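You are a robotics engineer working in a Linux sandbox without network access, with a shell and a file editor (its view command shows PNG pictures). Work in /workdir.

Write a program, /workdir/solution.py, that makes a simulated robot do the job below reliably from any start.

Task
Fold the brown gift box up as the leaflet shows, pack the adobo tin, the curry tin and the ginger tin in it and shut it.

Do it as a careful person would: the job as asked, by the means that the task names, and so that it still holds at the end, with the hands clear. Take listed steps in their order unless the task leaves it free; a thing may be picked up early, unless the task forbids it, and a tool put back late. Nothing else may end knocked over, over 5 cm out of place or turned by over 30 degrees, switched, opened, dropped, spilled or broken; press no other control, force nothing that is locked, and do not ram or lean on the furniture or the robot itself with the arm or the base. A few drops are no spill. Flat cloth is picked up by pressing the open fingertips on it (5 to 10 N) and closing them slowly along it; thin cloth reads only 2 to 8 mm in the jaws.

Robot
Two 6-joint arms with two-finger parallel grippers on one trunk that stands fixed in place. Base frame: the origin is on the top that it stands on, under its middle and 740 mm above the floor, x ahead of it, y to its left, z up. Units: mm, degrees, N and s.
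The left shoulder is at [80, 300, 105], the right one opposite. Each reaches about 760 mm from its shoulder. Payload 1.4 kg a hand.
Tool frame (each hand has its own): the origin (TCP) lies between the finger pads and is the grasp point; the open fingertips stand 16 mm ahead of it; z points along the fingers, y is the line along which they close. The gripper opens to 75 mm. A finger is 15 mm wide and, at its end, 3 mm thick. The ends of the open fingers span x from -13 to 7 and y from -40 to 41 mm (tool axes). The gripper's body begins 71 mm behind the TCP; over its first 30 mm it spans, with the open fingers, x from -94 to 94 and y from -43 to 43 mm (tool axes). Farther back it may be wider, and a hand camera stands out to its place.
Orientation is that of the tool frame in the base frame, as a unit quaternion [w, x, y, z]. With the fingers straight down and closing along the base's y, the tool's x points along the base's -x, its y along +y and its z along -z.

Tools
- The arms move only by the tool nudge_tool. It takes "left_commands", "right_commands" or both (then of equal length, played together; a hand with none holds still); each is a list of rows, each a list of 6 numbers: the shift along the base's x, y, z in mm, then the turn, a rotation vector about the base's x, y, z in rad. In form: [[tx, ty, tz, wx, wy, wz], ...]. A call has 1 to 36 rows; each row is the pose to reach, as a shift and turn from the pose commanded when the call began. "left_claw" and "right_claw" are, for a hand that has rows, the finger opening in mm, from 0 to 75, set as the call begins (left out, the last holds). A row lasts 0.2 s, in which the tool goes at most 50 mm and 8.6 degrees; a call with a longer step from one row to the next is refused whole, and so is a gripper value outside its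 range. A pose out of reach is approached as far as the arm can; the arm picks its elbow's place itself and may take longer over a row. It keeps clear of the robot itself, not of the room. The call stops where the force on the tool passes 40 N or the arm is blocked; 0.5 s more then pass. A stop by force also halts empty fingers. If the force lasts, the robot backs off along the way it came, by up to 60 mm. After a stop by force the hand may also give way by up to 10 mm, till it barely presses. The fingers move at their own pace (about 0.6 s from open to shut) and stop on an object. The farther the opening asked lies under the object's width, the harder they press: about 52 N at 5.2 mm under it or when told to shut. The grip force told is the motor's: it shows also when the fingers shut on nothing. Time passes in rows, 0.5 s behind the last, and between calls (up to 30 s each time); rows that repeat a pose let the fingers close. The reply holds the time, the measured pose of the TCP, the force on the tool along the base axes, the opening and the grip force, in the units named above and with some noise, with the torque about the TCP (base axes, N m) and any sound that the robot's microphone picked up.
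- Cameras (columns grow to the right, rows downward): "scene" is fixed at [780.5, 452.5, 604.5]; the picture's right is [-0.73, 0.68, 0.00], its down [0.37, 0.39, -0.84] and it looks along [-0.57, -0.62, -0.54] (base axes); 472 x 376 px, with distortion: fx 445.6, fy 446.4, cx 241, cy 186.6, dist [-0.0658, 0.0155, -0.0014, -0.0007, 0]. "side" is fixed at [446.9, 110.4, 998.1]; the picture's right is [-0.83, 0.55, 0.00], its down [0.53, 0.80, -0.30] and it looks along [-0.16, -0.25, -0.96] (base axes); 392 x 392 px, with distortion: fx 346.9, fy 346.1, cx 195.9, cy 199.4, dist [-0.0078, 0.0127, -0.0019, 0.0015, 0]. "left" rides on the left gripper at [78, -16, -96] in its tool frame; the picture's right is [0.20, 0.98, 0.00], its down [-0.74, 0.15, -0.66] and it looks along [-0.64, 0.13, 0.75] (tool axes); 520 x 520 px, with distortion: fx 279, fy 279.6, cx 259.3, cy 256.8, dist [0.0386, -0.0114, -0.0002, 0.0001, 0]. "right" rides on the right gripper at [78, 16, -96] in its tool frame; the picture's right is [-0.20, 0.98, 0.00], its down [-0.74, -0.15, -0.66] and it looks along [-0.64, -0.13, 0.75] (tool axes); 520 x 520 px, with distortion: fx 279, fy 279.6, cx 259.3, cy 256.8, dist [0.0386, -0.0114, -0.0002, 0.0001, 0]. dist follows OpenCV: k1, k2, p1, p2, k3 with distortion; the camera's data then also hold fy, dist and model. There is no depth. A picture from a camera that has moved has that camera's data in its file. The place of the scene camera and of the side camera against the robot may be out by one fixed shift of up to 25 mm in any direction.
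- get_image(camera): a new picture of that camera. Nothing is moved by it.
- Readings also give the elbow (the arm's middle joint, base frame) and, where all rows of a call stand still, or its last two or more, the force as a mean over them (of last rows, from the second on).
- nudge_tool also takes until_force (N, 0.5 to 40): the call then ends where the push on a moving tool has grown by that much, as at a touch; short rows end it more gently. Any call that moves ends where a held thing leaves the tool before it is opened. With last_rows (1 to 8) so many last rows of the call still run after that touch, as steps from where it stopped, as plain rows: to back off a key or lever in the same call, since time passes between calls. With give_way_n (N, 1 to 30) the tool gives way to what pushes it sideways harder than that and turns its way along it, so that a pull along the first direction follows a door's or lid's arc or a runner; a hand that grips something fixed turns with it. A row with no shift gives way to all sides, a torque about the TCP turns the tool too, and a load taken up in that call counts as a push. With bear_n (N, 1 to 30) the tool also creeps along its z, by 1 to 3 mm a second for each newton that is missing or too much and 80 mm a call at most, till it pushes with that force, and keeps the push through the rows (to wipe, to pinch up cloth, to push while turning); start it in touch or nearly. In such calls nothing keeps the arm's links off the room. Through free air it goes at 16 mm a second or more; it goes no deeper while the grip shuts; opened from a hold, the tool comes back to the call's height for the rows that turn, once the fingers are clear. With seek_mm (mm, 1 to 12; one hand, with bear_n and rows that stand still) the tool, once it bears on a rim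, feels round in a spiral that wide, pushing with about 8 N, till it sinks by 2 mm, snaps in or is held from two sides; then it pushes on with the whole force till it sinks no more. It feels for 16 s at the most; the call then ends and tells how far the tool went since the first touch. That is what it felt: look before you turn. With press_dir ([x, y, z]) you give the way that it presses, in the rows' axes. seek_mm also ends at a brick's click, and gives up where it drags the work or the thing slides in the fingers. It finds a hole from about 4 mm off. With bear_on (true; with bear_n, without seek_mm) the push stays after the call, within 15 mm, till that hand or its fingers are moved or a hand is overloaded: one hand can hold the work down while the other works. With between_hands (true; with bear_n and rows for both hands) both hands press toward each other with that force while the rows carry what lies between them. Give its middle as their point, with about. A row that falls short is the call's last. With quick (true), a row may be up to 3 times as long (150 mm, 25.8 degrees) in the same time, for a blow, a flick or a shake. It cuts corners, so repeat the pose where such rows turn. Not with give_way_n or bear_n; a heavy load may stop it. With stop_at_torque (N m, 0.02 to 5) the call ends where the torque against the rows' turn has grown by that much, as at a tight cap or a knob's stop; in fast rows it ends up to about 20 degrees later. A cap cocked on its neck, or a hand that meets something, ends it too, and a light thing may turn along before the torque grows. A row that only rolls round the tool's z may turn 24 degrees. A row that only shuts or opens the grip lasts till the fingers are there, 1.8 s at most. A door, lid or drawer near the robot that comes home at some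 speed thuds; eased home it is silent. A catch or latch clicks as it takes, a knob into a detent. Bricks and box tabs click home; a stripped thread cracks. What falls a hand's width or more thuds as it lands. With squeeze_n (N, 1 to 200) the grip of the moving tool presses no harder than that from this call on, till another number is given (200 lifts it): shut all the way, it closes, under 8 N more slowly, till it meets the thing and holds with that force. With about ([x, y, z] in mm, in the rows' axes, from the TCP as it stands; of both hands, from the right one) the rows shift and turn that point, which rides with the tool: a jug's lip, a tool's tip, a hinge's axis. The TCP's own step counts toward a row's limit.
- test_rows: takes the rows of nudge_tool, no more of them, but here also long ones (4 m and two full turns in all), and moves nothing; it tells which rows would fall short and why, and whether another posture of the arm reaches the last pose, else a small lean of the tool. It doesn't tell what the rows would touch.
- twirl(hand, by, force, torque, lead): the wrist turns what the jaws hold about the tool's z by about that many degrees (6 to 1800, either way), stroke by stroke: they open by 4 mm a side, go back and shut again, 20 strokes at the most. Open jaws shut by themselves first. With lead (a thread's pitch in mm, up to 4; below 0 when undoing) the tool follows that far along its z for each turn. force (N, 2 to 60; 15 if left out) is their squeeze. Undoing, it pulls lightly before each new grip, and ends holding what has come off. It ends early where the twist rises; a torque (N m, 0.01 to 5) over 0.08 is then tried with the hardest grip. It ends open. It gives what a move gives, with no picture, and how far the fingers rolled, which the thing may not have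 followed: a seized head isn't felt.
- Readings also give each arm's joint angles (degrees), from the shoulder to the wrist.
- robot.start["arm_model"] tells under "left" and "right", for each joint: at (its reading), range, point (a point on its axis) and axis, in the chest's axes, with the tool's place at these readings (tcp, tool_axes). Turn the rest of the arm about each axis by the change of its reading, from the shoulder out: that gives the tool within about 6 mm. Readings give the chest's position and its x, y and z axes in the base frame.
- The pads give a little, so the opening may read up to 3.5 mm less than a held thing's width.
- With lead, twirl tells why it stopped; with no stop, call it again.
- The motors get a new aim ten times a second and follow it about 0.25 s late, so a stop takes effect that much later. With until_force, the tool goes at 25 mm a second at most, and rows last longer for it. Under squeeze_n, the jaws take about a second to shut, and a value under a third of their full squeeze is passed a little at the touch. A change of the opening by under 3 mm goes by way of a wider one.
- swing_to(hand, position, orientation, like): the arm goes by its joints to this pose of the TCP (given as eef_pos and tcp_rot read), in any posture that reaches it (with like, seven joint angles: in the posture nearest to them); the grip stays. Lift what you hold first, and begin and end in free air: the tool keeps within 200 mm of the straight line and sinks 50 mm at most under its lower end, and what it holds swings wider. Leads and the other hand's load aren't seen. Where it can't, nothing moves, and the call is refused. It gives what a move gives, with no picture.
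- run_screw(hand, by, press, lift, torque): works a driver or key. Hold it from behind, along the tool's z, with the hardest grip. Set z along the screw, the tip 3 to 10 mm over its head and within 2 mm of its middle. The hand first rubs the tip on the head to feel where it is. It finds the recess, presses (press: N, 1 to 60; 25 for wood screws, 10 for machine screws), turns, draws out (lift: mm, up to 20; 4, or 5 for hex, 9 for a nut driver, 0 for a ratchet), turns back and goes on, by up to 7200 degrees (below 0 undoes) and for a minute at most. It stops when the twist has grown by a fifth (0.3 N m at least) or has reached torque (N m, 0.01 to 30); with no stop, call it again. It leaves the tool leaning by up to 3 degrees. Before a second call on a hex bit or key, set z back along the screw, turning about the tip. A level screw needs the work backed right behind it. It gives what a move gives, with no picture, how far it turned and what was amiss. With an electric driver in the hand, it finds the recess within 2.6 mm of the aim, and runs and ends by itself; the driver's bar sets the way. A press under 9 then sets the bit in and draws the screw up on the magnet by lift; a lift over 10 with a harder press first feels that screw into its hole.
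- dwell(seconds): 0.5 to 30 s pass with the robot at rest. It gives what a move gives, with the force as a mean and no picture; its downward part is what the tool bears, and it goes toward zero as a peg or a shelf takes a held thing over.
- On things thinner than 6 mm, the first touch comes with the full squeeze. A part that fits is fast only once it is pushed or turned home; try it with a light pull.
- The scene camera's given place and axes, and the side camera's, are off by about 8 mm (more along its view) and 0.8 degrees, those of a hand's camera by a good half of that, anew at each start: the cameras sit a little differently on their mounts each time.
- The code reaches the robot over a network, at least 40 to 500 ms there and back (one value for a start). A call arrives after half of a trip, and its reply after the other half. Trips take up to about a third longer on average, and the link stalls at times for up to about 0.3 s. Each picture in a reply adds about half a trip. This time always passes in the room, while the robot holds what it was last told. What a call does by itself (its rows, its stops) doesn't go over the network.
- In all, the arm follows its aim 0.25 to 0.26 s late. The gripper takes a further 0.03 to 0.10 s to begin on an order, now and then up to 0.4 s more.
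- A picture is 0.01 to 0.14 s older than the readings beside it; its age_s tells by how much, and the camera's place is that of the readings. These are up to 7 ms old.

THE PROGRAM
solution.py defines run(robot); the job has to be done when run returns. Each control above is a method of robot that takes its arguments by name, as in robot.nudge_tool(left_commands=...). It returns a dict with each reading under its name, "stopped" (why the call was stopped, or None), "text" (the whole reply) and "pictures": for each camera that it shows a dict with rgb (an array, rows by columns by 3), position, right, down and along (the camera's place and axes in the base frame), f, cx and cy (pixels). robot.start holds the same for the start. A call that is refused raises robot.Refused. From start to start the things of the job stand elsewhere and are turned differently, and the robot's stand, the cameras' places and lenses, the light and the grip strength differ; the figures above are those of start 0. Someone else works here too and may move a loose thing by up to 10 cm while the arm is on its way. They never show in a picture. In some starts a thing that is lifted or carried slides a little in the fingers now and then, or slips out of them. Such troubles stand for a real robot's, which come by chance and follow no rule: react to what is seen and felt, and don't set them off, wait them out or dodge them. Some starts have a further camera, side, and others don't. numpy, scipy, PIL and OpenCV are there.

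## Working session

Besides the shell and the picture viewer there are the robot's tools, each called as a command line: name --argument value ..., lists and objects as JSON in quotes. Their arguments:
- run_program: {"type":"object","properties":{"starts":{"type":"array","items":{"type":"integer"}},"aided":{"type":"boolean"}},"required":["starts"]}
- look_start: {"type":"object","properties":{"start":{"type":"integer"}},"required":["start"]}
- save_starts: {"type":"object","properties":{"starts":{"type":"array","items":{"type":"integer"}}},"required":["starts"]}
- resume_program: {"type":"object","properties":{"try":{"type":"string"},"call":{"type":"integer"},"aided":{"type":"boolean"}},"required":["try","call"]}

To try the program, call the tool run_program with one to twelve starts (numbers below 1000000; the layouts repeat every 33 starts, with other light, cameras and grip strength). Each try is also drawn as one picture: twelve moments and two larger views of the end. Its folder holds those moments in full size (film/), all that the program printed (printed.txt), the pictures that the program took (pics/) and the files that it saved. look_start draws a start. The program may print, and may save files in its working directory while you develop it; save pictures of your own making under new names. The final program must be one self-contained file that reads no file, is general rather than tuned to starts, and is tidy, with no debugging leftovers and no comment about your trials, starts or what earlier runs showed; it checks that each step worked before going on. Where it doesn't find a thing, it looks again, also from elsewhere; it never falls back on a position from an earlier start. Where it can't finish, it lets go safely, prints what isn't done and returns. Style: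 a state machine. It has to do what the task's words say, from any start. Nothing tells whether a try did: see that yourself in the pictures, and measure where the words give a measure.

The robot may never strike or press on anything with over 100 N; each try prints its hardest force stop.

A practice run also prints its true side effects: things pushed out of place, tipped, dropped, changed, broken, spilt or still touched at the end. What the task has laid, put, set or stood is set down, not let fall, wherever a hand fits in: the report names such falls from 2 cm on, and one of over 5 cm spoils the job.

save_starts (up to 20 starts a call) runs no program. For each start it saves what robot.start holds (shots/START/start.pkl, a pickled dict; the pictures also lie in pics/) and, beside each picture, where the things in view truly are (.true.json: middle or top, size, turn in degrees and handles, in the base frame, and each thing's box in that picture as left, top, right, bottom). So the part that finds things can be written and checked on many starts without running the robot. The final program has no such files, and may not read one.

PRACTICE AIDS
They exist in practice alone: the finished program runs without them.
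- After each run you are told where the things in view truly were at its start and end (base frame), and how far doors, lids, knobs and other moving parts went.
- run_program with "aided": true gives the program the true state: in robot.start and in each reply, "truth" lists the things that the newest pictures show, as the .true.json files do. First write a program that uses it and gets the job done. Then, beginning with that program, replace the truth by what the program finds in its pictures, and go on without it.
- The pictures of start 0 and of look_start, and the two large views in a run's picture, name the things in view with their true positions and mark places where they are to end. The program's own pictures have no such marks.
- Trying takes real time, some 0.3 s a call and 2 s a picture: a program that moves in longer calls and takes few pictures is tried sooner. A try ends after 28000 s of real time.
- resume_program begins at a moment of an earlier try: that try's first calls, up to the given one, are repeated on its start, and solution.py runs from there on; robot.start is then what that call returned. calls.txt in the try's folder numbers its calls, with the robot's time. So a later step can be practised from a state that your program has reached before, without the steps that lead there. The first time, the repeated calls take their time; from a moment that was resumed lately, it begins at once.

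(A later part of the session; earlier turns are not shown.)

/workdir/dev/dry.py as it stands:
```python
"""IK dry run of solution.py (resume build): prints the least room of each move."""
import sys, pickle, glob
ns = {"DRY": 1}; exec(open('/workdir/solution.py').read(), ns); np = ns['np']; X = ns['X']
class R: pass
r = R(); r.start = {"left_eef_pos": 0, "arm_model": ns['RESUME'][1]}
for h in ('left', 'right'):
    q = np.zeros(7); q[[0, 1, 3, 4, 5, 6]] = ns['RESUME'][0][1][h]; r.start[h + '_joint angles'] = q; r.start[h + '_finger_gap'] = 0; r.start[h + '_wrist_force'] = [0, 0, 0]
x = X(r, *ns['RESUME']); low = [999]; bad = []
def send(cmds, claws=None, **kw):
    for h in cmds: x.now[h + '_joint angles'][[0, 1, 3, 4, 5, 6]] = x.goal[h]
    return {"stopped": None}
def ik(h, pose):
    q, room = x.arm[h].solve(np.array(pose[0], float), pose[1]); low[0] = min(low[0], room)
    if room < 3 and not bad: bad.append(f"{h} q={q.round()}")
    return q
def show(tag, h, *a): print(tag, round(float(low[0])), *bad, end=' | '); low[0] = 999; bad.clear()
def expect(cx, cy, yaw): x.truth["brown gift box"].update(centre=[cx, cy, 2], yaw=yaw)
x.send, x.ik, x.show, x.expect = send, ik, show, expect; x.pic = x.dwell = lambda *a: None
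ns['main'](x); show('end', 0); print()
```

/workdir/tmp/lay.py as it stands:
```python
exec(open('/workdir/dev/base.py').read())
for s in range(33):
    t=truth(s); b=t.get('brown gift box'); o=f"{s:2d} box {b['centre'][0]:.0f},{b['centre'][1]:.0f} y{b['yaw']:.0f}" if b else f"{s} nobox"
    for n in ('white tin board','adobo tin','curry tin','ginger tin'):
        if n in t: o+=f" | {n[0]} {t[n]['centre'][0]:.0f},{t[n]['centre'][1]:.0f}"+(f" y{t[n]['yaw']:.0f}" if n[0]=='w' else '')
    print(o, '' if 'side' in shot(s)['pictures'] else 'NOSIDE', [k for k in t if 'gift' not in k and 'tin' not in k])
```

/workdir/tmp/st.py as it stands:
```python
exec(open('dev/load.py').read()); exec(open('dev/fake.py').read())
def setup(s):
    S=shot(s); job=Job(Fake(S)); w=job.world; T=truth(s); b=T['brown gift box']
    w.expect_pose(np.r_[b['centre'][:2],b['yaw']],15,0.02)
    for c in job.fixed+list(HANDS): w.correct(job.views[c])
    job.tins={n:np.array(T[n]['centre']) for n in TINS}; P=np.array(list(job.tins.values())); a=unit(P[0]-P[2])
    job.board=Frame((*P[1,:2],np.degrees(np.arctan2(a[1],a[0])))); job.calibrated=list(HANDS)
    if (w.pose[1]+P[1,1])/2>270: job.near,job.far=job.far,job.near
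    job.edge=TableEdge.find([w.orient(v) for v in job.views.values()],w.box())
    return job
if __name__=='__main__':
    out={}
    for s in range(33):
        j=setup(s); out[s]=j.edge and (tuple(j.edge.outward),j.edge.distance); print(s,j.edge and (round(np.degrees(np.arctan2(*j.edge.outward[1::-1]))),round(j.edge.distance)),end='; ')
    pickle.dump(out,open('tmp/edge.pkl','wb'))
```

```bash
cd /workdir; cat src/g_worker.py; cat dev/debug.py
```

```text
# ------------------------------------------------------------------------------------------------------------ working

class Need(NamedTuple):
    """Aims that a hand has to reach from one side of the box."""
    hand: str
    aims: list
    side: int = 0


class Worker:
    """Looks at the table, gets the hands about on it and moves the box to where they can work on it.

    The near arm is the one on whose side the box is worked on, and the far arm is the other.
    """
    BASE_CORNERS = np.array([(f, u, 0) for f in (-64, 64) for u in (-103, 103)], float)
    BOARD_BALLS = np.array([(f, u, -18) for f in (-25, 25) for u in np.linspace(-115, 115, 8)])

    def __init__(self, robot):
        self.body = Body(robot)
        self.world = World(self.body.arms)
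        self.random = np.random.default_rng(1)
        self.views = {camera: View(camera, picture, self.body.joints(camera) if camera in HANDS else None, self.body.shape(camera))
                      for camera, picture in robot.start["pictures"].items()}
        self.fixed = [camera for camera in ("side", "scene") if camera in self.views]
        self.tins, self.board, self.edge = {}, None, None
        self.near, self.far, self.holders = "right", "left", set()

    def look(self, *cameras):
        """Takes pictures and corrects the estimate with them; gives how well the best one fits."""
        for camera in cameras:
            self.views[camera] = self.body.picture(camera)
        return max(self.world.correct(self.views[camera]) or 0 for camera in cameras)

    def things(self):
        centres = np.vstack([*self.tins.values(), *(self.board.points(self.BOARD_BALLS) if self.board else ()), (0, 0, 0)])
        return Balls(centres, np.full(len(centres), 28.0))

    def planner(self, hand, gap=None, load=None):
        across = np.r_[self.things().centres[:, 1], -SIDE[self.near] * 490, -SIDE[self.far] * 320]
        bounds = np.array([(-110, across.min() - 130), (900, across.max() + 130)])
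        return Planner(self.body, hand, self.world.box(), self.things(), bounds, max(self.body.gap(hand), gap or 0), load)

    def travel(self, hand, aim, claw=None, margin=25, load=None):
        self.body.follow(hand, self.planner(hand, claw, load).way(self.body.arms[hand].reach(aim), margin, self.random), claw)

    def park(self, hand):
        """Takes a hand to its own side, out of the other's way."""
        spots = [(x, y, z) for z in (130, 170) for y in ((470, 400, 330) if hand == self.near else (330, 300)) for x in (290, 240)]
        for x, y, z in spots:
            place = np.array([x, -SIDE[hand] * y, z], float)
            aim = Aim.of(place, -UP, self.body.arms[hand].foot - place)
            if self.planner(hand).clearance(self.body.arms[hand].solve(aim)[0]) > 25:
                break
        if norm(self.body.aim(hand).place - aim.place) > 20:
            self.travel(hand, aim)

    def viewpoints(self, hand, targets, distances, margin):
        """Free and reachable joint readings at which a hand's camera faces one of these points."""
        count = 1500
        tilt, heading, roll = self.random.uniform([0, 0, 0], [65, 360, 360], (count, 3)).T
        axes = turn_about(2, heading) @ turn_about(1, 180 - tilt) @ turn_about(2, roll)
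        distance = self.random.uniform(*distances, count)
        seen = np.c_[78 - 0.26 * distance, np.zeros(count), 0.97 * distance - 96]
        places = targets[self.random.integers(len(targets), size=count)] - np.einsum("nij,nj->ni", axes, seen)
        joints, room = self.body.arms[hand].solve(Aim(places, axes))
        joints = joints[room > 8]
        return joints[self.planner(hand, 75).clearance(joints) > margin] if len(joints) else joints

    def visit(self, hand, choices, worth, margin):
        """Goes to the best of these viewpoints to which there is a way; gives whether there was one."""
        for best in np.argsort(worth)[::-1][:4]:
            try:
                corners = self.planner(hand, 75).way(choices[best], margin, self.random)
            except Trouble:
                continue
            self.body.follow(hand, corners, 75)
            return True
        return False

    def effort(self, hand, joints):
        return norm((joints - self.body.joints(hand)) * Planner.LEVERS)

    def inspect(self, hand, parts, margin=35):
        """Takes a picture from the viewpoint that tells most about these values; gives how well it fits."""
        choices = self.viewpoints(hand, self.world.box().rim(), (190, 340), margin)[:45]
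        worth = [self.world.gain(self.views[hand].imagined(self.body.arms[hand], joints, self.body.shape(hand, joints)), parts)
                 - 0.002 * self.effort(hand, joints) for joints in choices]
        return self.look(hand) if self.visit(hand, choices, worth, margin) else 0

    def locate(self, *hands, spread=6, rocking=0.3, creases=None):
        """Finds the box again and measures these creases, given with their expected angles; these hands take a close look."""
        creases = creases or {}
        self.world.expect_angles(creases, 8)
        views = [self.body.picture(camera) for camera in self.fixed]
        self.world.track(views, spread, rocking)
        for hand in hands:
            self.inspect(hand, np.r_[self.world.at["pose"], self.world.at["creases"]])
            views.append(self.views[hand])
        unseen = self.world.read_creases(views, creases)
        for hand in (hands * 2)[:2]:
            if unseen:
                self.inspect(hand, self.world.creases(*unseen))
                views.append(self.views[hand])
                unseen = self.world.read_creases(views, {name: creases[name] for name in unseen})
        if creases:
            self.world.correct(views[-1])

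    def view_of(self, hand, target, margin=45):
        """A picture of a spot on the table, taken by a hand from a viewpoint near by."""
        choices = self.viewpoints(hand, np.array([target]), (220, 360), margin)
        steepness = -self.body.arms[hand].true(choices).axes[:, 2] @ [-0.64, 0, 0.75]
        self.visit(hand, choices, steepness - 0.0005 * self.effort(hand, choices), margin)
        return self.world.orient(self.body.picture(hand))

    def frame(self, hand, side=0):
        return Frame(self.world.pose, side or SIDE[hand])

    def perform(self, hand, gesture, side=0):
        frame = self.frame(hand, side)
        for stroke in gesture:
            self.body.move(hand, *map(frame.place, stroke.aims), mm=stroke.mm, claw=stroke.claw, hold=stroke.hold)
            self.body.wait(stroke.wait)

    def approach(self, hand, gesture, side=0, load=None):
        """Goes through free air to where a gesture begins, and makes sure from there that the box is still in its place."""
        for _ in range(3):
            before = self.world.pose
            self.travel(hand, self.frame(hand, side).place(gesture[0].aims[0]), gesture[0].claw, load=load)
            if not self.holders:
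                self.locate(spread=1.5, rocking=0.1)
            if not load:
                self.look(hand)
            if norm((self.world.pose - before) * [1, 1, 2]) < 15:
                return
        raise Trouble("the box does not stay in its place")

    def do(self, hand, gesture, side=0):
        self.approach(hand, gesture, side)
        self.perform(hand, gesture, side)

    def check_grip(self, hand, what, least=0.8, most=5.0):
        if not least < self.body.gap(hand) < most:
            raise Trouble(f"the {hand} hand has not got {what}")

    def take(self, hand, gesture, what, least=0.8, most=5.0, side=0):
        self.do(hand, gesture, side)
        self.check_grip(hand, what, least, most)
        self.holders.add(hand)

    def carry(self, hand, *stations, moment=0):
        """Slides the box through these poses by the grip that a hand has on it."""
        held = Frame(self.world.pose).local(self.body.aim(hand)).shifted(2 * UP).pushing(-1.5 * UP, moment * UP)
        self.body.move(hand, *(Frame(station).place(held) for station in stations), mm=15, degrees=6)
        self.world.expect_pose(stations[-1], 10, 1.5)
        self.check_grip(hand, "the box any more", 0.8, 14)

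    def seat(self, hand, push):
        """Presses the box down on the table by the grip that a hand has on it, and keeps up this push."""
        aim = self.body.aim(hand)
        self.body.move(hand, aim.shifted(-8 * UP).pushing(-16 * UP))
        self.body.move(hand, aim.shifted((self.body.pose(hand).place[2] + 2 - aim.place[2]) * UP).pushing(-push * UP), hold=1)

    def release(self, hand, claw=40, back=70, aside=(0, 0, 0)):
        self.holders.discard(hand)
        self.body.relax(hand)
        self.body.grip(hand, claw, hold=0, squeeze_n=200)
        clear = self.body.aim(hand).backed(back)
        self.body.move(hand, clear, clear.shifted(aside), hold=1)

    def let_go(self, hand):
        """Frees a hand from whatever it may hold or touch."""
        if self.planner(hand).clearance(self.body.joints(hand)) < 15:
            self.release(hand, min(75, self.body.gap(hand) + 20), 55, 15 * UP)
        self.holders.discard(hand)

    def mirrored(self, pose):
        """A pose that is given for work on the robot's right, taken to the side where the work is."""
        x, y, yaw = pose
        return np.array([x, y, yaw] if self.near == "right" else [x, -y, 180 - yaw], float)

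    def rooms(self, poses, needs):
        """For each pose of the box, the room that is left to the arms' limits and to the things around."""
        rooms = []
        for hand, aims, side in needs:
            frames, planner = Frame(poses, side or SIDE[hand]), self.planner(hand)
            for aim in map(frames.place, aims):
                joints, room = self.body.arms[hand].solve(aim)
                rooms += [2.5 * room, planner.fixed_clearance(self.body.balls(hand, joints, 40)) + 8]
                if norm(aim.force).max() > 7:
                    command = self.body.balls(hand, self.body.strained(hand, joints, aim.force, aim.moment), 40)
                    rooms.append(command.part(MOVING).gap_to(TRUNK) - 5)
        return rooms

    def floor_room(self, poses):
        """For each pose of the box, its distance from the board and the tins."""
        rim, frames = self.frame("right").inside(self.world.box().rim()[::6]), Frame(poses)
        things = self.things().part(slice(0, -1))
        return Balls(frames.points(rim), np.zeros(len(rim))).gap_to(things) if len(things.radii) else np.full(len(poses), 99.0)

    def station_rooms(self, poses, needs, jut):
        support = jut - self.edge.overhang(Frame(poses).points(self.BASE_CORNERS)).max(-1)
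        return [self.floor_room(poses), support + 25, *self.rooms(poses, needs)]

    def station(self, wish, needs, freedom=(90, 160, 22), overhang=None, sweep=(0,), jut=-8, stay=False):
        """The pose near a wished one that suits these needs best, and the room that it leaves.

        An overhang (point, least, most) keeps a point of the box so far beyond the table's edge.  With a sweep, the box is
        to be turned by each of those angles as well.  The base's corners may jut out over the edge by so much.  The box
        may be allowed to stay where it is if that is good enough.
        """
        now = self.world.pose
        if stay and np.min(self.station_rooms(now[None], needs, jut)) > 14:
            return now, 14
        best = wish = np.array([wish[0], wish[1], now[2] + wrapped(wish[2] - now[2])])
        for count, share in ((160, 1), (70, 0.4), (50, 0.15)):
            poses = best + self.random.uniform(-1, 1, (count, 3)) * freedom * share * (np.arange(count)[:, None] > 0)
            if overhang:
                beyond = self.edge.overhang(Frame(poses).point(overhang[0]))
                poses[:, :2] -= np.outer(beyond - np.clip(beyond, *overhang[1:]), self.edge.outward[:2])
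            rooms = [self.floor_room(now + (poses - now) * part) + 30 * (1 - part) for part in (0.35, 0.7)]
            rooms = np.minimum(rooms + [room for angle in sweep for room in self.station_rooms(poses + [0, 0, angle], needs, jut)], 25)
            scores = rooms.min(0) + rooms.mean(0) - norm((poses - wish) * [1, 1, 3]) / 25
            best = poses[scores.argmax()]
        return best, rooms.min(0)[scores.argmax()]


# ---- development layer (never part of the final program)
import base64, io, pickle, time, zlib, traceback
np.set_printoptions(suppress=True, precision=1, linewidth=200)


class Recorder:
    Refused = Exception

    def __init__(self, robot):
        self._robot, self.start, self.log, self.n, self.truth, self.job = robot, robot.start, [], 0, {}, None
        self.Refused = robot.Refused
        self.take(robot.start)

    def take(self, reply):
        for t in reply.get("truth") or []:
            self.truth[t["name"].replace("brown gift box ", "")] = dict(t, n=self.n)

    def __getattr__(self, name):
        def call(**args):
            reply = getattr(self._robot, name)(**args)
            self.n += 1
            self.take(reply)
            body = self.job.body if self.job else None
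            self.log.append({"n": self.n, "kind": name, "args": args, "reply": {k: v for k, v in reply.items() if k != "pictures"},
                             "sent": body and copy.deepcopy((body.sent, body.goal, body.lead)), "mean": body and self.job.world.mean.copy(),
                             "cov": name == "get_image" and body and self.job.world.covariance.astype(np.float32)})
            for line in reply["text"].split("\n"):
                if any(w in line for w in ("short by", "heard")) and name != "test_rows": note(f"   !! {self.n} {line[-70:]}")
            if reply["stopped"]: note(f"   STOP {self.n} {reply['stopped'][:130]}")
            return reply
        return call


class Loader(pickle.Unpickler):
    def find_class(self, module, name):
        return globals()[name] if name in OWN else super().find_class(module, name)


OWN = [k for k, v in list(globals().items()) if isinstance(v, type) and v.__module__ == Trouble.__module__]


class Dumper(pickle.Pickler):
    def persistent_id(self, obj):
        if isinstance(obj, type) and obj.__name__ in OWN: return "c" + obj.__name__
        if isinstance(obj, Recorder): return "robot"
        if isinstance(obj, list) and len(obj) > 4 and isinstance(obj[0], View): return ("album", [])
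        if isinstance(obj, np.ndarray) and obj.ndim == 3 and obj.size > 300000: return ("image", obj.shape)
        if isinstance(obj, dict) and "pictures" in obj: return ("reply", {k: v for k, v in obj.items() if k not in ("pictures", "truth")})


def dumped(job):
    out = io.BytesIO(); Dumper(out).dump(job); return zlib.compress(out.getvalue())


def loaded(data, robot):
    class L(pickle.Unpickler):
        def persistent_load(self, key):
            if key == "robot": return robot
            if isinstance(key, str): return globals()[key[1:]]
            return np.zeros(key[1], np.float32) if key[0] == "image" else key[1]
    return L(io.BytesIO(zlib.decompress(data))).load()


def short(name): return "".join(w[0] for w in name.split())


TRUE_NAMES = {"front": "front wall", "back": "back wall", "lid": "lid", "flap": "tuck flap"}
for _s in HANDS: TRUE_NAMES.update({f"{_s} {a}": f"{_s} {b}" for a, b in (("front ear", "front ear"), ("back ear", "back ear"), ("outer", "outer wall"), ("top", "wall top"), ("inner", "inner wall"), ("wing", "lid wing"))})


def report(job, tag=""):
    rec, w = job.body.robot, job.world
    b = rec.truth.get("brown gift box"); p = w.mean[w.at["pose"]]
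    text = f"{rec.n} {tag} {p[0]:.0f},{p[1]:.0f},{p[2] % 360:.0f}"
    if b: text += f" e{p[0] - b['centre'][0]:.0f},{p[1] - b['centre'][1]:.0f},{wrapped(p[2] - b['yaw']):.0f}" + (f" t{b['tilt']}" if b['tilt'] else "")
    for name, true in TRUE_NAMES.items():
        t = rec.truth.get(true, {}); t = t.get("now") if t.get("n", 0) > rec.n - 6 else None
        if abs(w.angle(name)) > 3 or abs(t or 0) > 3:
            last = SHOWN.get(name, (0, 0))
            if abs(w.angle(name) - last[0]) > 5 or (t is not None and abs(t - last[1]) > 5):
                text += f" {short(name) if ' ' in name else name[:2]}={w.angle(name):.0f}" + ("" if t is None else f"/{t:.0f}"); SHOWN[name] = (w.angle(name), last[1] if t is None else t)
    note(text)


SHOWN, NOTES, SNAP, STOP_AT = {}, [], None, None


def note(text): NOTES.append(text)


def traced(cls, name, after):
    plain = getattr(cls, name)
    def wrapper(self, *a, **k):
        out = plain(self, *a, **k); after(self, out, *a, **k); return out
    setattr(cls, name, wrapper)


traced(Worker, "locate", lambda job, out, *a, **k: (a or k.get("spread", 6) > 3) and report(job, "L"))
traced(World, "read_creases", lambda w, out, *a: out and note("   unseen " + " ".join(map(short, out))))
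traced(Worker, "station", lambda job, out, *a, **k: "sweep" in k or note(f"   station {out[0].round()} room {out[1]:.0f}"))
traced(World, "correct", lambda w, out, view, *a, **k: FITS.append((view.camera, out)))
FITS, DEFAULTS, SETBACKS = [], {"setbacks": 0, "packer": "left", "load": None, "shut": False, "creased": True, "calibrated": list(HANDS)}, 3


def _said(self, *a):
    Exception.__init__(self, *a); st = traceback.extract_stack()[:-1]
    note(f"TROUBLE {a[0][:150]} @ " + " ".join(f.name for f in st if f.filename == st[-1].filename and f.name not in ("run", "step", "wrapper")))


Trouble.__init__ = _said
traced(Job, "note_tin", lambda job, out, name, place: note(f"   {name} at {job.frame(job.packer).inside(place).round()} true {job.body.robot.truth.get(name, {}).get('centre')}"))


def run(robot):
    rec = Recorder(robot)
    if SNAP:
        job = loaded(base64.b85decode(SNAP), rec); rec.n = job.calls
        if "left_joint angles" in robot.start: job.body.reply = robot.start
        for k, v in DEFAULTS.items(): job.__dict__.setdefault(k, v)
    else: job = Job(rec)
    rec.job, line = job, []
    try:
        while job.state and job.state != STOP_AT:
            job.calls = rec.n; open(f"snap_{rec.n}_{job.state}.pkl", "wb").write(dumped(job))
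            note(f"== {rec.n} {job.state}"); line.append(f"{rec.n}:{job.state}"); job.step()
            if job.setbacks > SETBACKS: break
        job.calls = rec.n; open(f"snap_{rec.n}_{job.state}.pkl", "wb").write(dumped(job))
    except Trouble as e:
        note(f"TROUBLE {rec.n} {e} " + " ".join(f.name + ":" + str(f.lineno) for f in traceback.extract_tb(e.__traceback__)[2:6]))
        for c in job.fixed: rec.get_image(camera=c)
        report(job, "end")
    except Exception:
        note(traceback.format_exc()[-900:])
    finally:
        open("notes.txt", "w").write("\n".join(NOTES) + "\n"); print(line[-1:], "setbacks", job.setbacks)
        pickle.dump({"log": rec.log, "fits": FITS, "start": {k: v for k, v in robot.start.items() if k != "pictures"}}, open("log.pkl", "wb"))
```

```bash
cd /workdir; sed -n 1,300p src/h_job.py
```

```text
# ------------------------------------------------------------------------------------------------------------ the job

class Job(Worker):
    """The state machine.  Each state is a method that does one step, checks it and names the next state."""
    PATIENCE = 14
    LOOKOUTS = [(hand, np.array([x, -SIDE[hand] * y, 0.0])) for x, y in ((300, 150), (280, 560), (460, 300)) for hand in HANDS]

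    def __init__(self, robot):
        super().__init__(robot)
        self.state, self.setbacks, self.album = "survey", 0, list(self.views.values())
        self.calibrated, self.creased, self.built, self.packed, self.load, self.shut = [], False, [], {}, None, False
        self.camera_side, self.packer = 1, "left"

    # ---- stations

    def ear_hand(self):
        """The hand and the side of the front ear that is nearest to the table's edge."""
        lead = self.frame("right").axes[:, 1] @ self.edge.outward
        return ("right", -1) if lead < 0.17 else ("left", 1)

    def ear_station(self):
        hand, side = self.ear_hand()
        needs = [Need(hand, aims_of(TAKE_EAR, LIFT_EAR), side)]
        return self.station(self.world.pose, needs, (0, 220, 0), (EAR_SPOT * [1, side, 1], 0, 0), jut=40)

    def bend_station(self, hand, side):
        needs = [Need(hand, aims_of(LIFT_EAR, take_raised_ear(50), BEND_FRONT), side), Need(self.near, aims_of(take_wall(30, 0, 0, self.camera_side)))]
        return self.station((*self.world.pose[:2], 92 + self.edge.heading), needs, (170, 200, 20))

    def turn_plan(self):
        """The camera's side, the place for turning the blank end for end and the angle to turn it by."""
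        plans = []
        yaw = self.world.pose[2]
        ahead = (self.mirrored((0, 0, 288))[2] + self.edge.heading - yaw) % 360
        for camera in (1, -1):
            for angle in (ahead, ahead - 360):
                place, room = self.station((*self.mirrored((310, -170, 0))[:2], yaw), [Need(self.near, [wall_aim(0, 0, camera)])],
                                           (90, 220, 0), sweep=np.linspace(0, angle, 7))
                plans.append((room - abs(angle) / 40, camera, place, angle))
        return max(plans, key=lambda plan: plan[0])

    def lid_station(self):
        needs = [Need(self.near, [wall_aim(0, 0, self.camera_side), *aims_of(PIN_DOWN)]),
                 Need(self.far, aims_of(TAKE_FLAT_LID, raise_lid(0), crease_back(lid_aim(95), 95)))]
        wish = self.mirrored((355, -205, 288)) + [0, 0, self.edge.heading]
        return self.station(wish, needs, (60, 200, 20), (WING_SPOT * [1, SIDE[self.far], 1], 28, 70), jut=15)

    def side_gestures(self, hand):
        inward, backward, lean = (38, 0, 15) if hand == self.far else (20, 12, 25)
        return sweep_ears(inward, backward, self.world.angle(hand + " back ear")), lift_side(lean)

    def side_station(self, hand):
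        hold, wish = (HOLD_FRONT, (305, -255, 268)) if hand == self.far else (SIDE_GRIP, (375, -165, 245))
        work = aims_of(*self.side_gestures(hand), CREASE_EARS, ROLL_SIDE, PRESS_SIDE, NUDGE_BACK if hand == self.far else [])
        return self.station(self.mirrored(wish), [Need(OTHER[hand], [hold]), Need(hand, work[::2])], jut=5)

    def packing_station(self):
        needs = [Need(self.far, [SIDE_GRIP]), Need(self.packer, [aim for spot in TIN_SPOTS for aim in put_tin(*spot)[::2]])]
        both, room = self.station(self.mirrored((350, -150, 256)), needs + self.wing_needs())
        return (both, room) if room > 16 else self.station(self.mirrored((310, -150, 268)), needs, stay=True)

    def slant(self, hand):
        return 45 if hand == self.far else 60

    def wing_needs(self):
        return [Need(hand, [*aims_of(take_wing(-5, self.slant(hand))), *(wing_aim(wing, -5, self.slant(hand)) for wing in (70, 98))])
                for hand in HANDS]

    def wing_station(self):
        return self.station(self.mirrored((360, -150, 252)), [*self.wing_needs(), Need(self.far, [SIDE_GRIP])], stay=True)

    def tuck_station(self):
        needs = [*(Need(hand, [wing_aim(98, 45, self.slant(hand))]) for hand in HANDS),
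                 Need(self.near, aims_of(CATCH_LID, PRESS_LID[:1], STEADY[1:])), Need(self.far, aims_of(take_flap(70), tuck_flap())[::2])]
        return self.station(self.mirrored((365, -150, 266)), needs, jut=0)

    # ---- looking

    def find_blank(self):
        self.world.expect_pose((280, 0, 90), 20, 0.02)
        self.world.expect_pose(self.world.search(self.album, np.array([290, 0, 180]), (170, 450, 180)), 25, 0.02)
        return max(self.world.correct(view) or 0 for view in sorted(self.album, key=lambda view: view.camera in HANDS)) > 0.55

    def find_surroundings(self):
        """Finds the table's edge, the tins and the board that they stand on in a row; gives whether all were found."""
        views = [self.world.orient(view) for view in self.album]
        self.edge = TableEdge.find(views, self.world.box())
        for name in TINS:
            for choice in ([view for view in views if view.camera in self.fixed], views):
                place = find_tin(choice, name, np.array([200, 150, 0]), 620, 4, edge=self.edge)
                if place is not None:
                    self.tins[name] = place
                    break
        if len(self.tins) < len(TINS) or not self.edge:
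            return False
        places = np.array(list(self.tins.values()))[:, :2]
        along = np.linalg.svd(places - places.mean(0))[2][0]
        self.board = Frame((*places.mean(0), math.degrees(math.atan2(along[1], along[0]))))
        return True

    def look_round(self, found):
        """Adds pictures from more and more places to the album until a search succeeds in them."""
        for hand, spot in self.LOOKOUTS:
            if found():
                return
            self.album += [self.view_of(hand, spot), *map(self.body.picture, self.fixed)]
            self.park(hand)
        if not found():
            raise Trouble("the blank, a tin or the table's edge is not in sight")

    def floor_under(self, place):
        if self.is_inside(place):
            return CARD
        return BOARD_HEIGHT if (abs(self.board.inside(place)[:2]) < (50, 140)).all() else 0

    def is_inside(self, place):
        return len(self.built) == 2 and (abs(Frame(self.world.pose).inside(place)[:2]) < (52, 84)).all()

    def spot_tin(self, views, name, centre, reach):
        """Where the views show a tin within reach of a centre, on the board, on the table or in the box; else None."""
        views = [self.world.orient(view) for view in views]
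        rough = find_tin(views, name, centre, reach, 2 + reach // 200, CARD, self.edge)
        return rough if rough is None else find_tin(views, name, rough, 20, 1.5, self.floor_under(rough))

    def seek_tin(self, name, centre):
        """Looks for a tin with the fixed cameras, then with a hand, round where it should be, in the box and all over."""
        place = self.spot_tin(map(self.body.picture, self.fixed), name, centre, 600)
        for hand, spot in [(self.packer, centre), (self.packer, self.world.box().centre), *self.LOOKOUTS]:
            if place is not None:
                return place
            place = self.spot_tin([self.view_of(hand, spot)], name, spot, 300)
            if hand != self.packer:
                self.park(hand)
        raise Trouble(f"the {name} is not in sight")

    def calibrate(self, hand):
        """Measures an arm's true geometry from pictures of the flat blank."""
        views = [self.views[hand]]
        for _ in range(7):
            self.inspect(hand, np.r_[self.world.at[hand + " arm"], self.world.at[hand]], 50)
            views.append(self.views[hand])
        self.world.sight_fingertips(views)
        self.park(hand)
        self.album += views[1:]
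        self.calibrated.append(hand)

    def lid_lean(self):
        return self.world.angle("back") + self.world.angle("lid") - 90

    def present(self, *names):
        return {name: self.world.angle(name) for name in names}

    def confirm(self, name, least):
        if self.world.angle(name) < least:
            raise Trouble(f"the crease '{name}' stands at only {self.world.angle(name):.0f} degrees")

    # ---- states

    def survey(self):
        """Finds the things, chooses the side to work on and measures the arms."""
        if not self.calibrated:
            self.look_round(self.find_blank)
            self.look_round(self.find_surroundings)
            self.packer = "left" if self.board.origin[1] > 0 else "right"
            middle = (self.world.pose[1] + self.board.origin[1]) / 2
            self.near = self.packer if abs(middle) > 270 else OTHER[self.packer]
            self.far, self.camera_side = OTHER[self.near], SIDE[self.near]
        for hand in (self.near, self.far):
            if hand not in self.calibrated:
                self.calibrate(hand)
        self.look(*self.fixed)
        self.look_round(self.find_surroundings)
        return "drag_to_edge"

    def drag_to_edge(self):
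        """Slides the blank until a front ear hangs over the table's edge, where a finger fits under it."""
        for _ in range(7):
            station, _ = self.ear_station()
            way = (station - self.world.pose) * [1, 1, 0]
            if abs(way @ self.edge.outward) < 9 and norm(way) < 35:
                return "lift_ear"
            self.drag(way)
        raise Trouble("the blank does not slide to the table's edge")

    def drag_plan(self, way):
        """The hand and the spot on the base for dragging the blank, and as much of the way as that hand can go."""
        plans = []
        for hand in HANDS:
            for spot in DRAG_SPOTS:
                shares = np.array([0, 0.35, 0.7, 1])
                rooms = np.min(self.rooms(self.world.pose + np.outer(shares, way), [Need(hand, [spot, spot.shifted(45 * UP)], 1)]), axis=0)
                plans += [(min(*rooms[:i + 1], 20) + 15 * shares[i] - norm(spot.tip) / 30, hand, spot, shares[i]) for i in (1, 2, 3)]
        _, hand, spot, share = max(plans, key=lambda plan: plan[0])
        return hand, Frame(self.world.pose).place(spot), way * share

    def drag(self, way):
        before, (hand, spot, way) = self.world.pose, self.drag_plan(way)
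        self.park(OTHER[hand])
        self.travel(hand, spot.shifted(45 * UP), 75)
        self.locate(spread=3, rocking=0.02)
        if norm(self.world.pose - before) > 15:
            return
        pull = spot.pushing(14 * (0.7 * unit(way) - UP))
        self.body.move(hand, spot.shifted(8 * UP), hold=0)
        self.body.move(hand, spot.pushing(-14 * UP), mm=6)
        self.body.move(hand, pull, pull.shifted(way), mm=15)
        self.body.relax(hand)
        self.body.move(hand, self.body.aim(hand).shifted(60 * UP))
        self.world.expect_pose(before + 0.8 * way, 20)
        self.locate(hand, spread=6 + 0.15 * norm(way), rocking=0.02)

    def lift_ear(self):
        """Takes the overhanging ear, folds it up and pulls the blank back onto the table by it."""
        hand, side = self.ear_hand()
        ear = NAME_OF[side] + " front ear"
        self.park(OTHER[hand])
        self.take(hand, TAKE_EAR, "the ear", side=side)
        self.perform(hand, LIFT_EAR, side)
        self.world.expect_angles({ear: 88}, 5)
        self.carry(hand, self.bend_station(hand, side)[0])
        self.release(hand, 50, 50)
        self.locate(hand, spread=12, creases={ear: 50})
        self.confirm(ear, 25)
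        return "bend_front"

    def bend_front(self):
        """Folds the front wall up by its raised ear."""
        side = max(NAME_OF, key=lambda side: self.world.angle(NAME_OF[side] + " front ear"))
        hand, ear = NAME_OF[-side], NAME_OF[side] + " front ear"
        self.take(hand, take_raised_ear(self.world.angle(ear)), "the ear", side=side)
        self.perform(hand, BEND_FRONT, side)
        self.release(hand, 30, 45, 30 * UP)
        self.locate(hand, spread=12, creases={"front": 31, ear: 49})
        self.confirm("front", 18)
        return "turn_round"

    def hold_front(self, u, skew, camera):
        self.take(self.near, take_wall(self.world.angle("front"), u, skew, camera), "the front wall")
        self.world.expect_angles({"front": 88}, 3)

    def turn_round(self):
        """Turns the blank by its front wall, so that the lid lies away from the robot with a wing over the table's edge."""
        _, self.camera_side, place, angle = self.turn_plan()
        self.park(self.far)
        self.hold_front(0, 0, self.camera_side)
        self.carry(self.near, place)
        self.carry(self.near, *(place + [0, 0, part] for part in np.linspace(0, angle, 11)[1:]), moment=0.1 * np.sign(angle))
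        self.carry(self.near, self.lid_station()[0])
        self.seat(self.near, 8)
        self.locate(self.far, spread=12, rocking=1)
        return "raise_back"

    def raise_back(self):
        """Folds the back wall up by the lid."""
        self.take(self.far, TAKE_FLAT_LID, "the lid")
        self.perform(self.far, raise_lid(25))
        self.release(self.near, 60, 85)
        self.world.expect_angles({"lid": 0}, 5)
        self.locate(self.near, spread=10, rocking=1, creases={"back": 93, "front": 50})
        self.confirm("back", 70)
        return "crease_back"

    def crease_back(self):
        """Bends the back wall far over while the other hand pins the blank down, so that the wall stays upright."""
        self.do(self.near, PIN_DOWN)
        self.holders.add(self.near)
        if self.far not in self.holders:
            self.take(self.far, take_raised_lid(self.world.angle("back"), self.world.angle("lid")), "the lid")
        self.perform(self.far, crease_back(self.frame(self.far).local(self.body.pose(self.far)), self.world.angle("back")))
        self.release(self.far, 60, 100)
        self.release(self.near, 0, 50)
        self.world.expect_angles({"lid": 0, "left wing": 0, "right wing": 0}, 4)
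        self.locate(*HANDS, spread=6, creases={"back": 85, "front": 48, "left back ear": -20, "right back ear": -20})
        self.confirm("back", 78)
        self.creased = True
        return "fold_ears"

    def side_hand(self):
        """The hand whose side of the box is the next to build."""
        return self.near if self.built else self.far

    def hold_side(self):
        self.take(self.far, TAKE_SIDE, "the side wall", 5, 14)

    def present_side(self, hand):
        """The other hand takes the box, if it hasn't got it, and holds it down where this one can build its side."""
        if OTHER[hand] in self.holders:
            return
        self.park(hand)
        if self.built:
            self.hold_side()
        else:
            self.hold_front(60, -28, -1)
        self.carry(OTHER[hand], self.side_station(hand)[0])
        self.seat(OTHER[hand], 12)
        self.locate(hand, spread=10, rocking=0.6, creases=self.present(hand + " back ear"))

    def fold_ears(self):
```

```bash
cd /workdir; sed -n 300,600p src/h_job.py
```

```text
    def fold_ears(self):
        """Folds both ears of a side far in, so that they stay square to their walls."""
        hand = self.side_hand()
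        ears = (hand + " front ear", hand + " back ear")
        self.present_side(hand)
        self.do(hand, self.side_gestures(hand)[0])
        self.perform(hand, CREASE_EARS)
        self.locate(hand, spread=3, creases={"back": 82, **dict.fromkeys(ears, 95)})
        for ear in ears:
            self.confirm(ear, 82)
        return "roll_side"

    def raise_side(self, hand):
        """The holding hand tips the box, which lifts the side wall's free end so that the other gets under it."""
        holder, lift = OTHER[hand], self.side_gestures(hand)[1]
        self.approach(hand, lift)
        frame, held = self.frame(hand), self.body.aim(holder)
        self.body.move(holder, held.turned(turn(9 * SIDE[hand] * frame.axes[:, 0]), frame.point((0, -103, 0))).pushing())
        self.perform(hand, lift[1:2])
        self.body.play({hand: self.body.line(hand, [frame.place(lift[2].aims[0])], 10), holder: self.body.line(holder, [held.pushing(), held], 10)})
        self.perform(hand, lift[3:])

    def sink_tabs(self, hand):
        """Pinches the doubled wall, which brings its tabs over their slots, and slides down it until they click."""
        clicks = self.body.clicks
        for squeeze in (8, 6, 11, 8):
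            self.body.grip(hand, 24, hold=0, squeeze_n=200)
            self.perform(hand, PINCH_SIDE)
            if 5 < self.body.gap(hand) < 11:
                self.body.grip(hand, 0, hold=3, squeeze_n=squeeze)
                self.perform(hand, SINK_SIDE)
            self.body.relax(hand)
            if self.body.clicks > clicks:
                break
        self.check_grip(hand, "the doubled side wall", 5, 11)
        self.body.grip(hand, 30, squeeze_n=200)
        self.perform(hand, PRESS_SIDE)
        if self.body.clicks == clicks:
            raise Trouble("the side wall's tabs have not clicked")

    def roll_side(self):
        """Raises the outer wall, rolls the inner wall over the ears and presses its tabs home."""
        hand = self.side_hand()
        self.present_side(hand)
        if not self.built:
            self.do(hand, NUDGE_BACK)
        if self.world.angle(hand + " top") + self.world.angle(hand + " inner") > 60:
            self.do(hand, RESUME_ROLL)
        else:
            self.raise_side(hand)
            self.perform(hand, ROLL_SIDE)
        self.world.expect_angles({hand + " outer": 55, hand + " top": 48, hand + " inner": 65}, 8)
        self.sink_tabs(hand)
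        self.world.expect_angles({f"{hand} {panel}": 90 for panel in ("front ear", "back ear", "top", "inner")}, 1.5)
        self.world.expect_angles({hand + " outer": 90, "front": 86, "back": 86}, 3)
        self.release(OTHER[hand])
        self.locate(hand, creases={hand + " outer": 90})
        self.confirm(hand + " outer", 80)
        self.built.append(hand)
        return "fetch_tin" if len(self.built) == 2 else "fold_ears"

    def shift_box(self, station):
        if norm((station - self.world.pose) * [1, 1, 3]) > 25:
            self.park(self.near)
            self.hold_side()
            self.carry(self.far, station)
            self.seat(self.far, 3)
            self.release(self.far, 35)
            self.locate(self.far, spread=10)

    def tin_grip(self, place, axes):
        """A grip on a tin with the lean of these axes, from the direction that leaves most room."""
        turned = turn_about(2, np.arange(0, 360, 10.0)) @ axes
        grips = Aim(place + 2 * UP - turned @ TIN_GRIP, turned)
        planner, rooms = self.planner(self.packer), []
        for lift in (0, 70):
            joints, room = self.body.arms[self.packer].solve(grips.shifted(lift * UP))
            shape = self.body.balls(self.packer, joints, 75)
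            rooms += [room, 2 * planner.fixed_clearance(shape) + 25, 2 * planner.box.gap_to(shape.part(MOVING)) + 15]
        best = (np.minimum(rooms, 40).min(0) + 0.1 * np.minimum(rooms, 60).mean(0)).argmax()
        return Aim(grips.place[best], turned[best])

    def free_spot(self):
        """The farthest of the tins' usual spots in the box that is free, else the freest place."""
        spots = np.vstack([TIN_SPOTS, [(f, u) for f in (-3, 12, 22) for u in range(-59, 50, 9)]])
        taken = np.array([(0, 999), *self.packed.values()])
        distances = norm(spots[:, None] + (0, 8) - taken).min(1)
        return spots[np.minimum(distances, 44).argmax()]

    def note_tin(self, name, place):
        self.tins.pop(name, None)
        if self.is_inside(place):
            self.packed[name] = self.frame(self.packer).inside(place)[:2]
        else:
            self.tins[name] = place

    def fetch_tin(self):
        """Picks up the next tin that isn't in the box."""
        hand, name = self.packer, next(name for name in TINS if name not in self.packed)
        if not self.packed:
            self.shift_box(self.packing_station()[0])
        self.park(OTHER[hand])
        axes = self.frame(hand).place(put_tin(*self.free_spot())[-1]).axes
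        place = self.tins.pop(name, None)
        for _ in range(4):
            if place is None:
                place = self.seek_tin(name, self.body.pose(hand).tip * [1, 1, 0])
            if self.is_inside(place):
                self.note_tin(name, place)
                return self.next_step()
            self.travel(hand, self.tin_grip(place, axes).shifted(70 * UP), 75)
            expected, place = place, self.spot_tin([self.body.picture(hand)], name, place, 150)
            if place is not None and norm(place - expected) < 12:
                break
        else:
            raise Trouble(f"the {name} does not stay in its place")
        grip = self.tin_grip(place, axes)
        self.travel(hand, grip.shifted(40 * UP), margin=10)
        self.body.move(hand, grip, mm=12)
        self.body.grip(hand, 0, squeeze_n=30, hold=4)
        self.check_grip(hand, "the " + name, *TIN_GAPS)
        self.load = name
        self.body.move(hand, grip.shifted(45 * UP), mm=15)
        return "stow_tin"

    def stow_tin(self):
        """Sets the held tin down in the box, and looks whether it stands there."""
        hand, name, way = self.packer, self.load, put_tin(*self.free_spot())
        self.approach(hand, [Stroke(way)], load=28)
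        self.check_grip(hand, "the " + name, *TIN_GAPS)
        self.perform(hand, [Stroke(way[1:], mm=12)])
        self.body.relax(hand)
        self.body.grip(hand, 59, squeeze_n=200)
        self.load = None
        self.perform(hand, [Stroke([way[-1].shifted(22 * UP), *way[2:0:-1]])])
        views = [self.body.picture(hand)]
        self.perform(hand, [Stroke(way[:1])])
        self.locate(spread=3)
        place = self.spot_tin(views, name, self.frame(hand).place(way[-1]).tip, 60)
        self.note_tin(name, self.seek_tin(name, self.world.box().centre) if place is None else place)
        return self.next_step()

    def both(self, aims, poses, claw=None):
        """Takes each hand through its aims, in step, while the box goes through these poses."""
        paths = {hand: self.body.line(hand, [Frame(pose, SIDE[hand]).place(aim) for aim, pose in zip(aims[hand], poses)], 40, 8)
                 for hand in HANDS}
        self.body.play(paths, dict.fromkeys(HANDS, claw))

    def leave_wing(self, hand):
        self.release(hand, 16, 35, self.frame(hand).axes @ (0, 45, 10))

    def take_wings(self):
        """Both hands take a wing each; gives the wings' angles as they are held."""
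        wings = {hand: max(0, self.world.angle(hand + " wing")) for hand in HANDS}
        takes = {hand: take_wing(self.lid_lean(), self.slant(hand), wings[hand]) for hand in HANDS}
        for hand in HANDS:
            self.approach(hand, takes[hand])
        for hand in HANDS:
            self.perform(hand, takes[hand][1:2])
        self.both({hand: takes[hand][2].aims * 4 for hand in HANDS}, [self.world.pose] * 4, 0)
        for hand in HANDS:
            self.check_grip(hand, "a wing")
        self.holders.update(HANDS)
        return {hand: max(22, wing) for hand, wing in wings.items()}

    def fold_wings(self):
        """Folds both wings at once, and lowers the lid by them until the side walls keep them in."""
        if self.lid_lean() < 12:
            self.shift_box(self.wing_station()[0])
        self.locate(*HANDS, spread=2, creases=self.present("lid", "left wing", "right wing"))
        wings, lean = self.take_wings(), self.lid_lean()
        start, end, upright = self.world.pose, self.tuck_station()[0], min(lean, 0)
        steps = np.linspace(0, 1, 16)[1:]
        self.both({hand: [wing_aim(wings[hand] + (98 - wings[hand]) * share, lean + (upright - lean) * min(1, 3 * share), self.slant(hand))
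                          for share in steps] for hand in HANDS}, [start] * len(steps))
        lids = upright + (45 - upright) * steps
        self.both({hand: [wing_aim(98, lid, self.slant(hand), push=1.5) for lid in lids] for hand in HANDS},
                  start + np.outer(ramp(lids, 10, 45), end - start))
        self.body.move(self.far, self.body.aim(self.far).pushing(-5 * UP))
        self.world.expect_angles({"left wing": 93, "right wing": 93, "lid": 45}, 5)
        self.world.expect_angles({"back": 88}, 2)
        self.world.expect_pose(end, 8)
        self.leave_wing(self.near)
        self.locate(spread=8)
        self.perform(self.near, CATCH_LID)
        self.leave_wing(self.far)
        self.holders.add(self.near)
        self.locate(spread=4)
        self.perform(self.near, LOWER_LID)
        return self.press_lid()

    def press_lid(self):
        """Presses the lid home, and looks where it comes to rest."""
        if self.near not in self.holders:
            self.do(self.near, REACH_LID)
        self.perform(self.near, PRESS_LID)
        self.holders.discard(self.near)
        tucked = self.world.angle("flap") > 78
        self.world.expect_angles({"back": 90, "left wing": 89, "right wing": 89}, 1.5)
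        self.locate(self.near, self.far, spread=12, creases={"lid": 91 if tucked else 66, "flap": 87 if tucked else self.world.angle("flap")})
        self.confirm("lid", 84 if tucked else 55)
        self.shut = tucked and self.world.angle("flap") > 78
        return "finish" if self.shut else "tuck"

    def tuck(self):
        """One hand steadies the box while the other bends the flap and lowers it in behind the front wall."""
        flap = max(0, self.world.angle("flap"))
        self.do(self.near, STEADY)
        self.holders.add(self.near)
        self.take(self.far, take_flap(self.lid_lean(), flap), "the flap")
        self.perform(self.far, tuck_flap(flap))
        self.holders.clear()
        self.body.relax(self.near)
        self.body.move(self.near, self.body.aim(self.near).shifted(self.frame(self.near).axes @ (0, 15, 70)))
        self.locate(self.far, spread=5, creases={"lid": 70, "flap": 95})
        self.confirm("flap", 78)
        return "press_lid"

    def finish(self):
        for hand in HANDS:
            self.park(hand)
        return None

    def next_step(self):
        """The state that follows from what is done and from how the box stands."""
        angle = self.world.angle
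        if len(self.calibrated) < 2 or not self.edge:
            return "survey"
        if not self.creased and angle("front") < 18:
            return "bend_front" if max(angle("left front ear"), angle("right front ear")) > 25 else "drag_to_edge"
        if not self.creased:
            return "turn_round" if angle("back") < 35 else "crease_back"
        if len(self.built) < 2:
            return "roll_side" if min(angle(f"{self.side_hand()} {end} ear") for end in ("front", "back")) > 82 else "fold_ears"
        if len(self.packed) < len(TINS):
            return "stow_tin" if self.load else "fetch_tin"
        if self.lid_lean() < 50:
            return "fold_wings"
        return "finish" if self.shut else "press_lid" if angle("flap") > 78 else "tuck"

    def recover(self):
        """After a setback: lets go of the box, looks at all its loose creases and goes on from what they show."""
        if not TIN_GAPS[0] < self.body.gap(self.packer) < TIN_GAPS[1]:
            self.load = None
        free = [hand for hand in (self.near, self.far) if not (self.load and hand == self.packer)]
        for hand in free:
            self.let_go(hand)
        if self.calibrated:
            fast = tuple(f"{hand} {panel}" for hand in self.built for panel in ("front ear", "back ear", "outer", "inner"))
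            self.locate(*free, spread=15, creases=self.present(*(name for name in NAMES[1:] if not name.endswith(("top", *fast)))))
        return self.next_step()

    def give_up(self):
        """Sets down what is held, takes the hands clear and says what isn't done."""
        undone = {"folding the box up": len(self.built) < 2, **{"packing the " + name: name not in self.packed for name in TINS},
                  "shutting the box": not self.shut}
        print("Not done:", ", ".join(step for step, left in undone.items() if left) or "taking the hands clear")
        for hand in HANDS:
            with contextlib.suppress(Trouble):
                if self.load and hand == self.packer:
                    aim = self.body.aim(hand)
                    self.body.move(hand, aim.shifted((12 - aim.tip[2]) * UP), mm=8)
            with contextlib.suppress(Trouble):
                self.let_go(hand)
                self.park(hand)
        return None

    def step(self):
        try:
            self.state = getattr(self, self.state)()
        except Trouble as trouble:
            print(f"{self.state}: {trouble}")
            self.setbacks += 1
            self.state = "recover" if self.setbacks < self.PATIENCE else "give_up"


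def run(robot):
    job = Job(robot)
    while job.state:
        job.step()
```

```bash
cd /workdir; cat tmp/dry.py; cat dev/ed.py; cat dev/rs.py; python3 tmp/lay.py
```

```text
__name__='x'; exec(open('tmp/st.py').read())
import traceback
Worker.check_grip=lambda *a,**k:None
Job.locate=lambda self,*h,**k:[self.world.expect_angles(k.get("creases") or {},3)]+[self.inspect(x,self.world.at["pose"]) for x in h]
_st=Job.sink_tabs
def _s(self,hand):
    try: _st(self,hand)
    except Trouble as e:
        if "click" not in str(e): raise
Job.sink_tabs=_s
Worker.look=lambda *a:1
Job.spot_tin=lambda self,views,name,centre,reach: centre
_sn=Worker.station
def _n(self,*a,**k):
    out=_sn(self,*a,**k); ROOMS.append(f"{sys._getframe(1).f_code.co_name[:4]}{out[1]:.0f}"+(str(out[0].round().astype(int)) if os.environ.get('V') else '')); return out
Worker.station=_n
_re=Arm.reach
def _r(self,aim):
    q=_re(self,aim); LEAN[j.state]=max(LEAN.get(j.state,0),int(norm(turn_between(self.true(q).axes,aim.axes)))); return q
Arm.reach=_r
for s in map(int,sys.argv[1:]):
    j=setup(s); j.camera_side=SIDE[j.near]; j.state='drag_to_edge'; t=time.time(); ROOMS=[]; LEAN={}
    try:
        for h in HANDS: j.park(h)
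        while j.state: j.state=getattr(j,j.state)()
        out='ok'
    except Trouble as e: out=f"{j.state} {e} {[f.name for f in traceback.extract_tb(e.__traceback__)[2:6]]}"
    print(s,out,' '.join(r for r in ROOMS if r[:4] not in('turn','ear_') and (os.environ.get('V') or int(r[4:])<12)),{k:v for k,v in LEAN.items() if v>2})
def edit(p,*pairs):
    p='/workdir/src/'+p if '/' not in p else p
    s=open(p).read()
    for a,b in pairs:
        assert s.count(a)==1,(p,a[:70],s.count(a)); s=s.replace(a,b)
    open(p,'w').write(s)
def between(p,start,end,new):
    p='/workdir/src/'+p if '/' not in p else p
    s=open(p).read(); assert s.count(start)==1,(start,s.count(start)); i=s.index(start); j=s.index(end,i+1) if end else len(s)
    open(p,'w').write(s[:i]+new+s[j:])
"""rs.py RUN START CALL STATE [STOP_STATE] [extra.py ...] : build solution.py that goes on at any call of a try"""
exec(open('/workdir/dev/load.py').read()); exec(open('/workdir/dev/debug.py').read())
import subprocess
run_,s,call,state=int(sys.argv[1]),int(sys.argv[2]),int(sys.argv[3]),sys.argv[4]
rest=sys.argv[5:]; extra=[a for a in rest if a.endswith('.py')]; stop=[a for a in rest if not a.endswith('.py')]
d=rdir(run_,s); snaps={int(os.path.basename(f).split('_')[1]):f for f in sorted(glob.glob(d+'/snap_*.pkl'),key=os.path.getmtime)}
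n=max(k for k in snaps if k<=call); rec=Recorder.__new__(Recorder); job=loaded(open(snaps[n],'rb').read(),rec)
if n<call:
    log=[e for e in rlog(d)['log'] if e['n']<=call]
    job.body.sent,job.body.goal,job.body.lead=log[-1]['sent']; job.world.set_mean(log[-1]['mean'].copy())
    pics=[e for e in log if e['kind']=='get_image']
    if pics: job.world.covariance=pics[-1]['cov'].astype(float)
    job.body.reply=dict([e for e in log if e['kind']!='get_image'][-1]['reply'],pictures=0)
else: job.body.reply=dict(job.body.reply,pictures=0)
job.state,job.calls=state,call
open('/workdir/tmp/snap.py','w').write(f"SNAP = {base64.b85encode(dumped(job)).decode()!r}\nSTOP_AT = {stop[0] if stop else None!r}\n")
subprocess.run(['/workdir/dev/b.sh','/workdir/tmp/snap.py',*extra]); print(os.path.basename(d),call,os.path.getsize('/workdir/solution.py'))
 0 box 286,-243 y59 | w 276,170 y49 | a 342,112 | c 276,170 | g 209,227  []
 1 box 246,-264 y110 | w 229,114 y130 | a 297,170 | c 229,114 | g 161,58  []
 2 box 234,-229 y122 | w 196,150 y-80 | a 109,135 | c 196,150 | g 283,165  []
 3 box 278,-218 y81 | w 216,120 y-76 | a 130,99 | c 216,120 | g 301,141  []
 4 box 281,-108 y61 | w 235,278 y8 | a 248,191 | c 235,278 | g 222,365  []
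 5 box 264,146 y64 | a 369,609 | c 285,635 | g 201,661  []
 6 box 292,-232 y83 | w 263,179 y-124 | a 190,228 | c 263,179 | g 336,130  []
 7 box 250,-202 y107 | w 167,100 y89 | a 255,99 | c 167,100 | g 79,101  []
 8 box 268,-195 y106 | w 225,160 y-94 | a 137,166 | c 225,160 | g 313,154  []
 9 box 244,203 y123 | w 207,524 y-140 | a 150,591 | c 207,524 | g 264,457  []
10 box 271,-209 y76 | w 259,224 y-175 | a 252,312 | c 259,224 | g 266,137  []
11 box 300,-229 y102 | w 240,115 y-68 | a 159,82 | c 240,115 | g 322,149  []
12 box 339,216 y98 | a 7,468 | c 95,475 | g 183,483  []
13 box 227,-177 y102 | w 248,159 y-148 | a 202,234 | c 248,159 | g 294,84  []
14 box 340,182 y88 | a 51,529 | c 130,569 | g 208,609  []
15 box 215,-47 y18 | w 358,279 y80 | a 445,263 | c 358,279 | g 272,295  []
16 box 340,205 y67 | a 162,615 | c 244,583 | g 325,550  []
17 box 271,-230 y127 | w 295,161 y-169 | a 278,247 | c 295,161 | g 311,74  []
18 box 239,163 y105 | a 222,677 | c 192,594 | g 162,511  []
19 box 288,-154 y107 | w 290,192 y77 | a 376,172 | c 290,192 | g 205,212  []
20 box 272,214 y88 | a 35,598 | c 119,625 | g 202,651  []
21 box 260,-312 y117 | w 198,120 y129 | a 267,176 | c 198,120 | g 130,65  []
22 box 230,-318 y101 | w 228,104 y50 | a 296,48 | c 228,104 | g 161,161  []
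23 box 294,-226 y107 | w 225,164 y-101 | a 139,182 | c 225,164 | g 311,147  []
24 box 325,6 y112 | w 234,385 y29 | a 277,308 | c 234,385 | g 192,462  []
25 box 281,190 y71 | a 116,598 | c 201,623 | g 285,648  []
26 box 300,-200 y79 | w 251,195 y-84 | a 164,186 | c 251,195 | g 339,204  []
27 box 265,-307 y125 | w 297,72 y119 | a 375,114 | c 297,72 | g 220,30  []
28 box 230,190 y123 | a 67,594 | c 148,627 | g 230,661  []
29 box 244,182 y64 | a 124,584 | c 193,639 | g 263,693  []
30 box 260,-222 y112 | w 220,94 y65 | a 300,56 | c 220,94 | g 141,132  []
31 box 242,239 y79 | a 69,613 | c 156,624 | g 244,635  []
32 box 248,128 y73 | a 366,592 | c 289,635 | g 213,679  []
```

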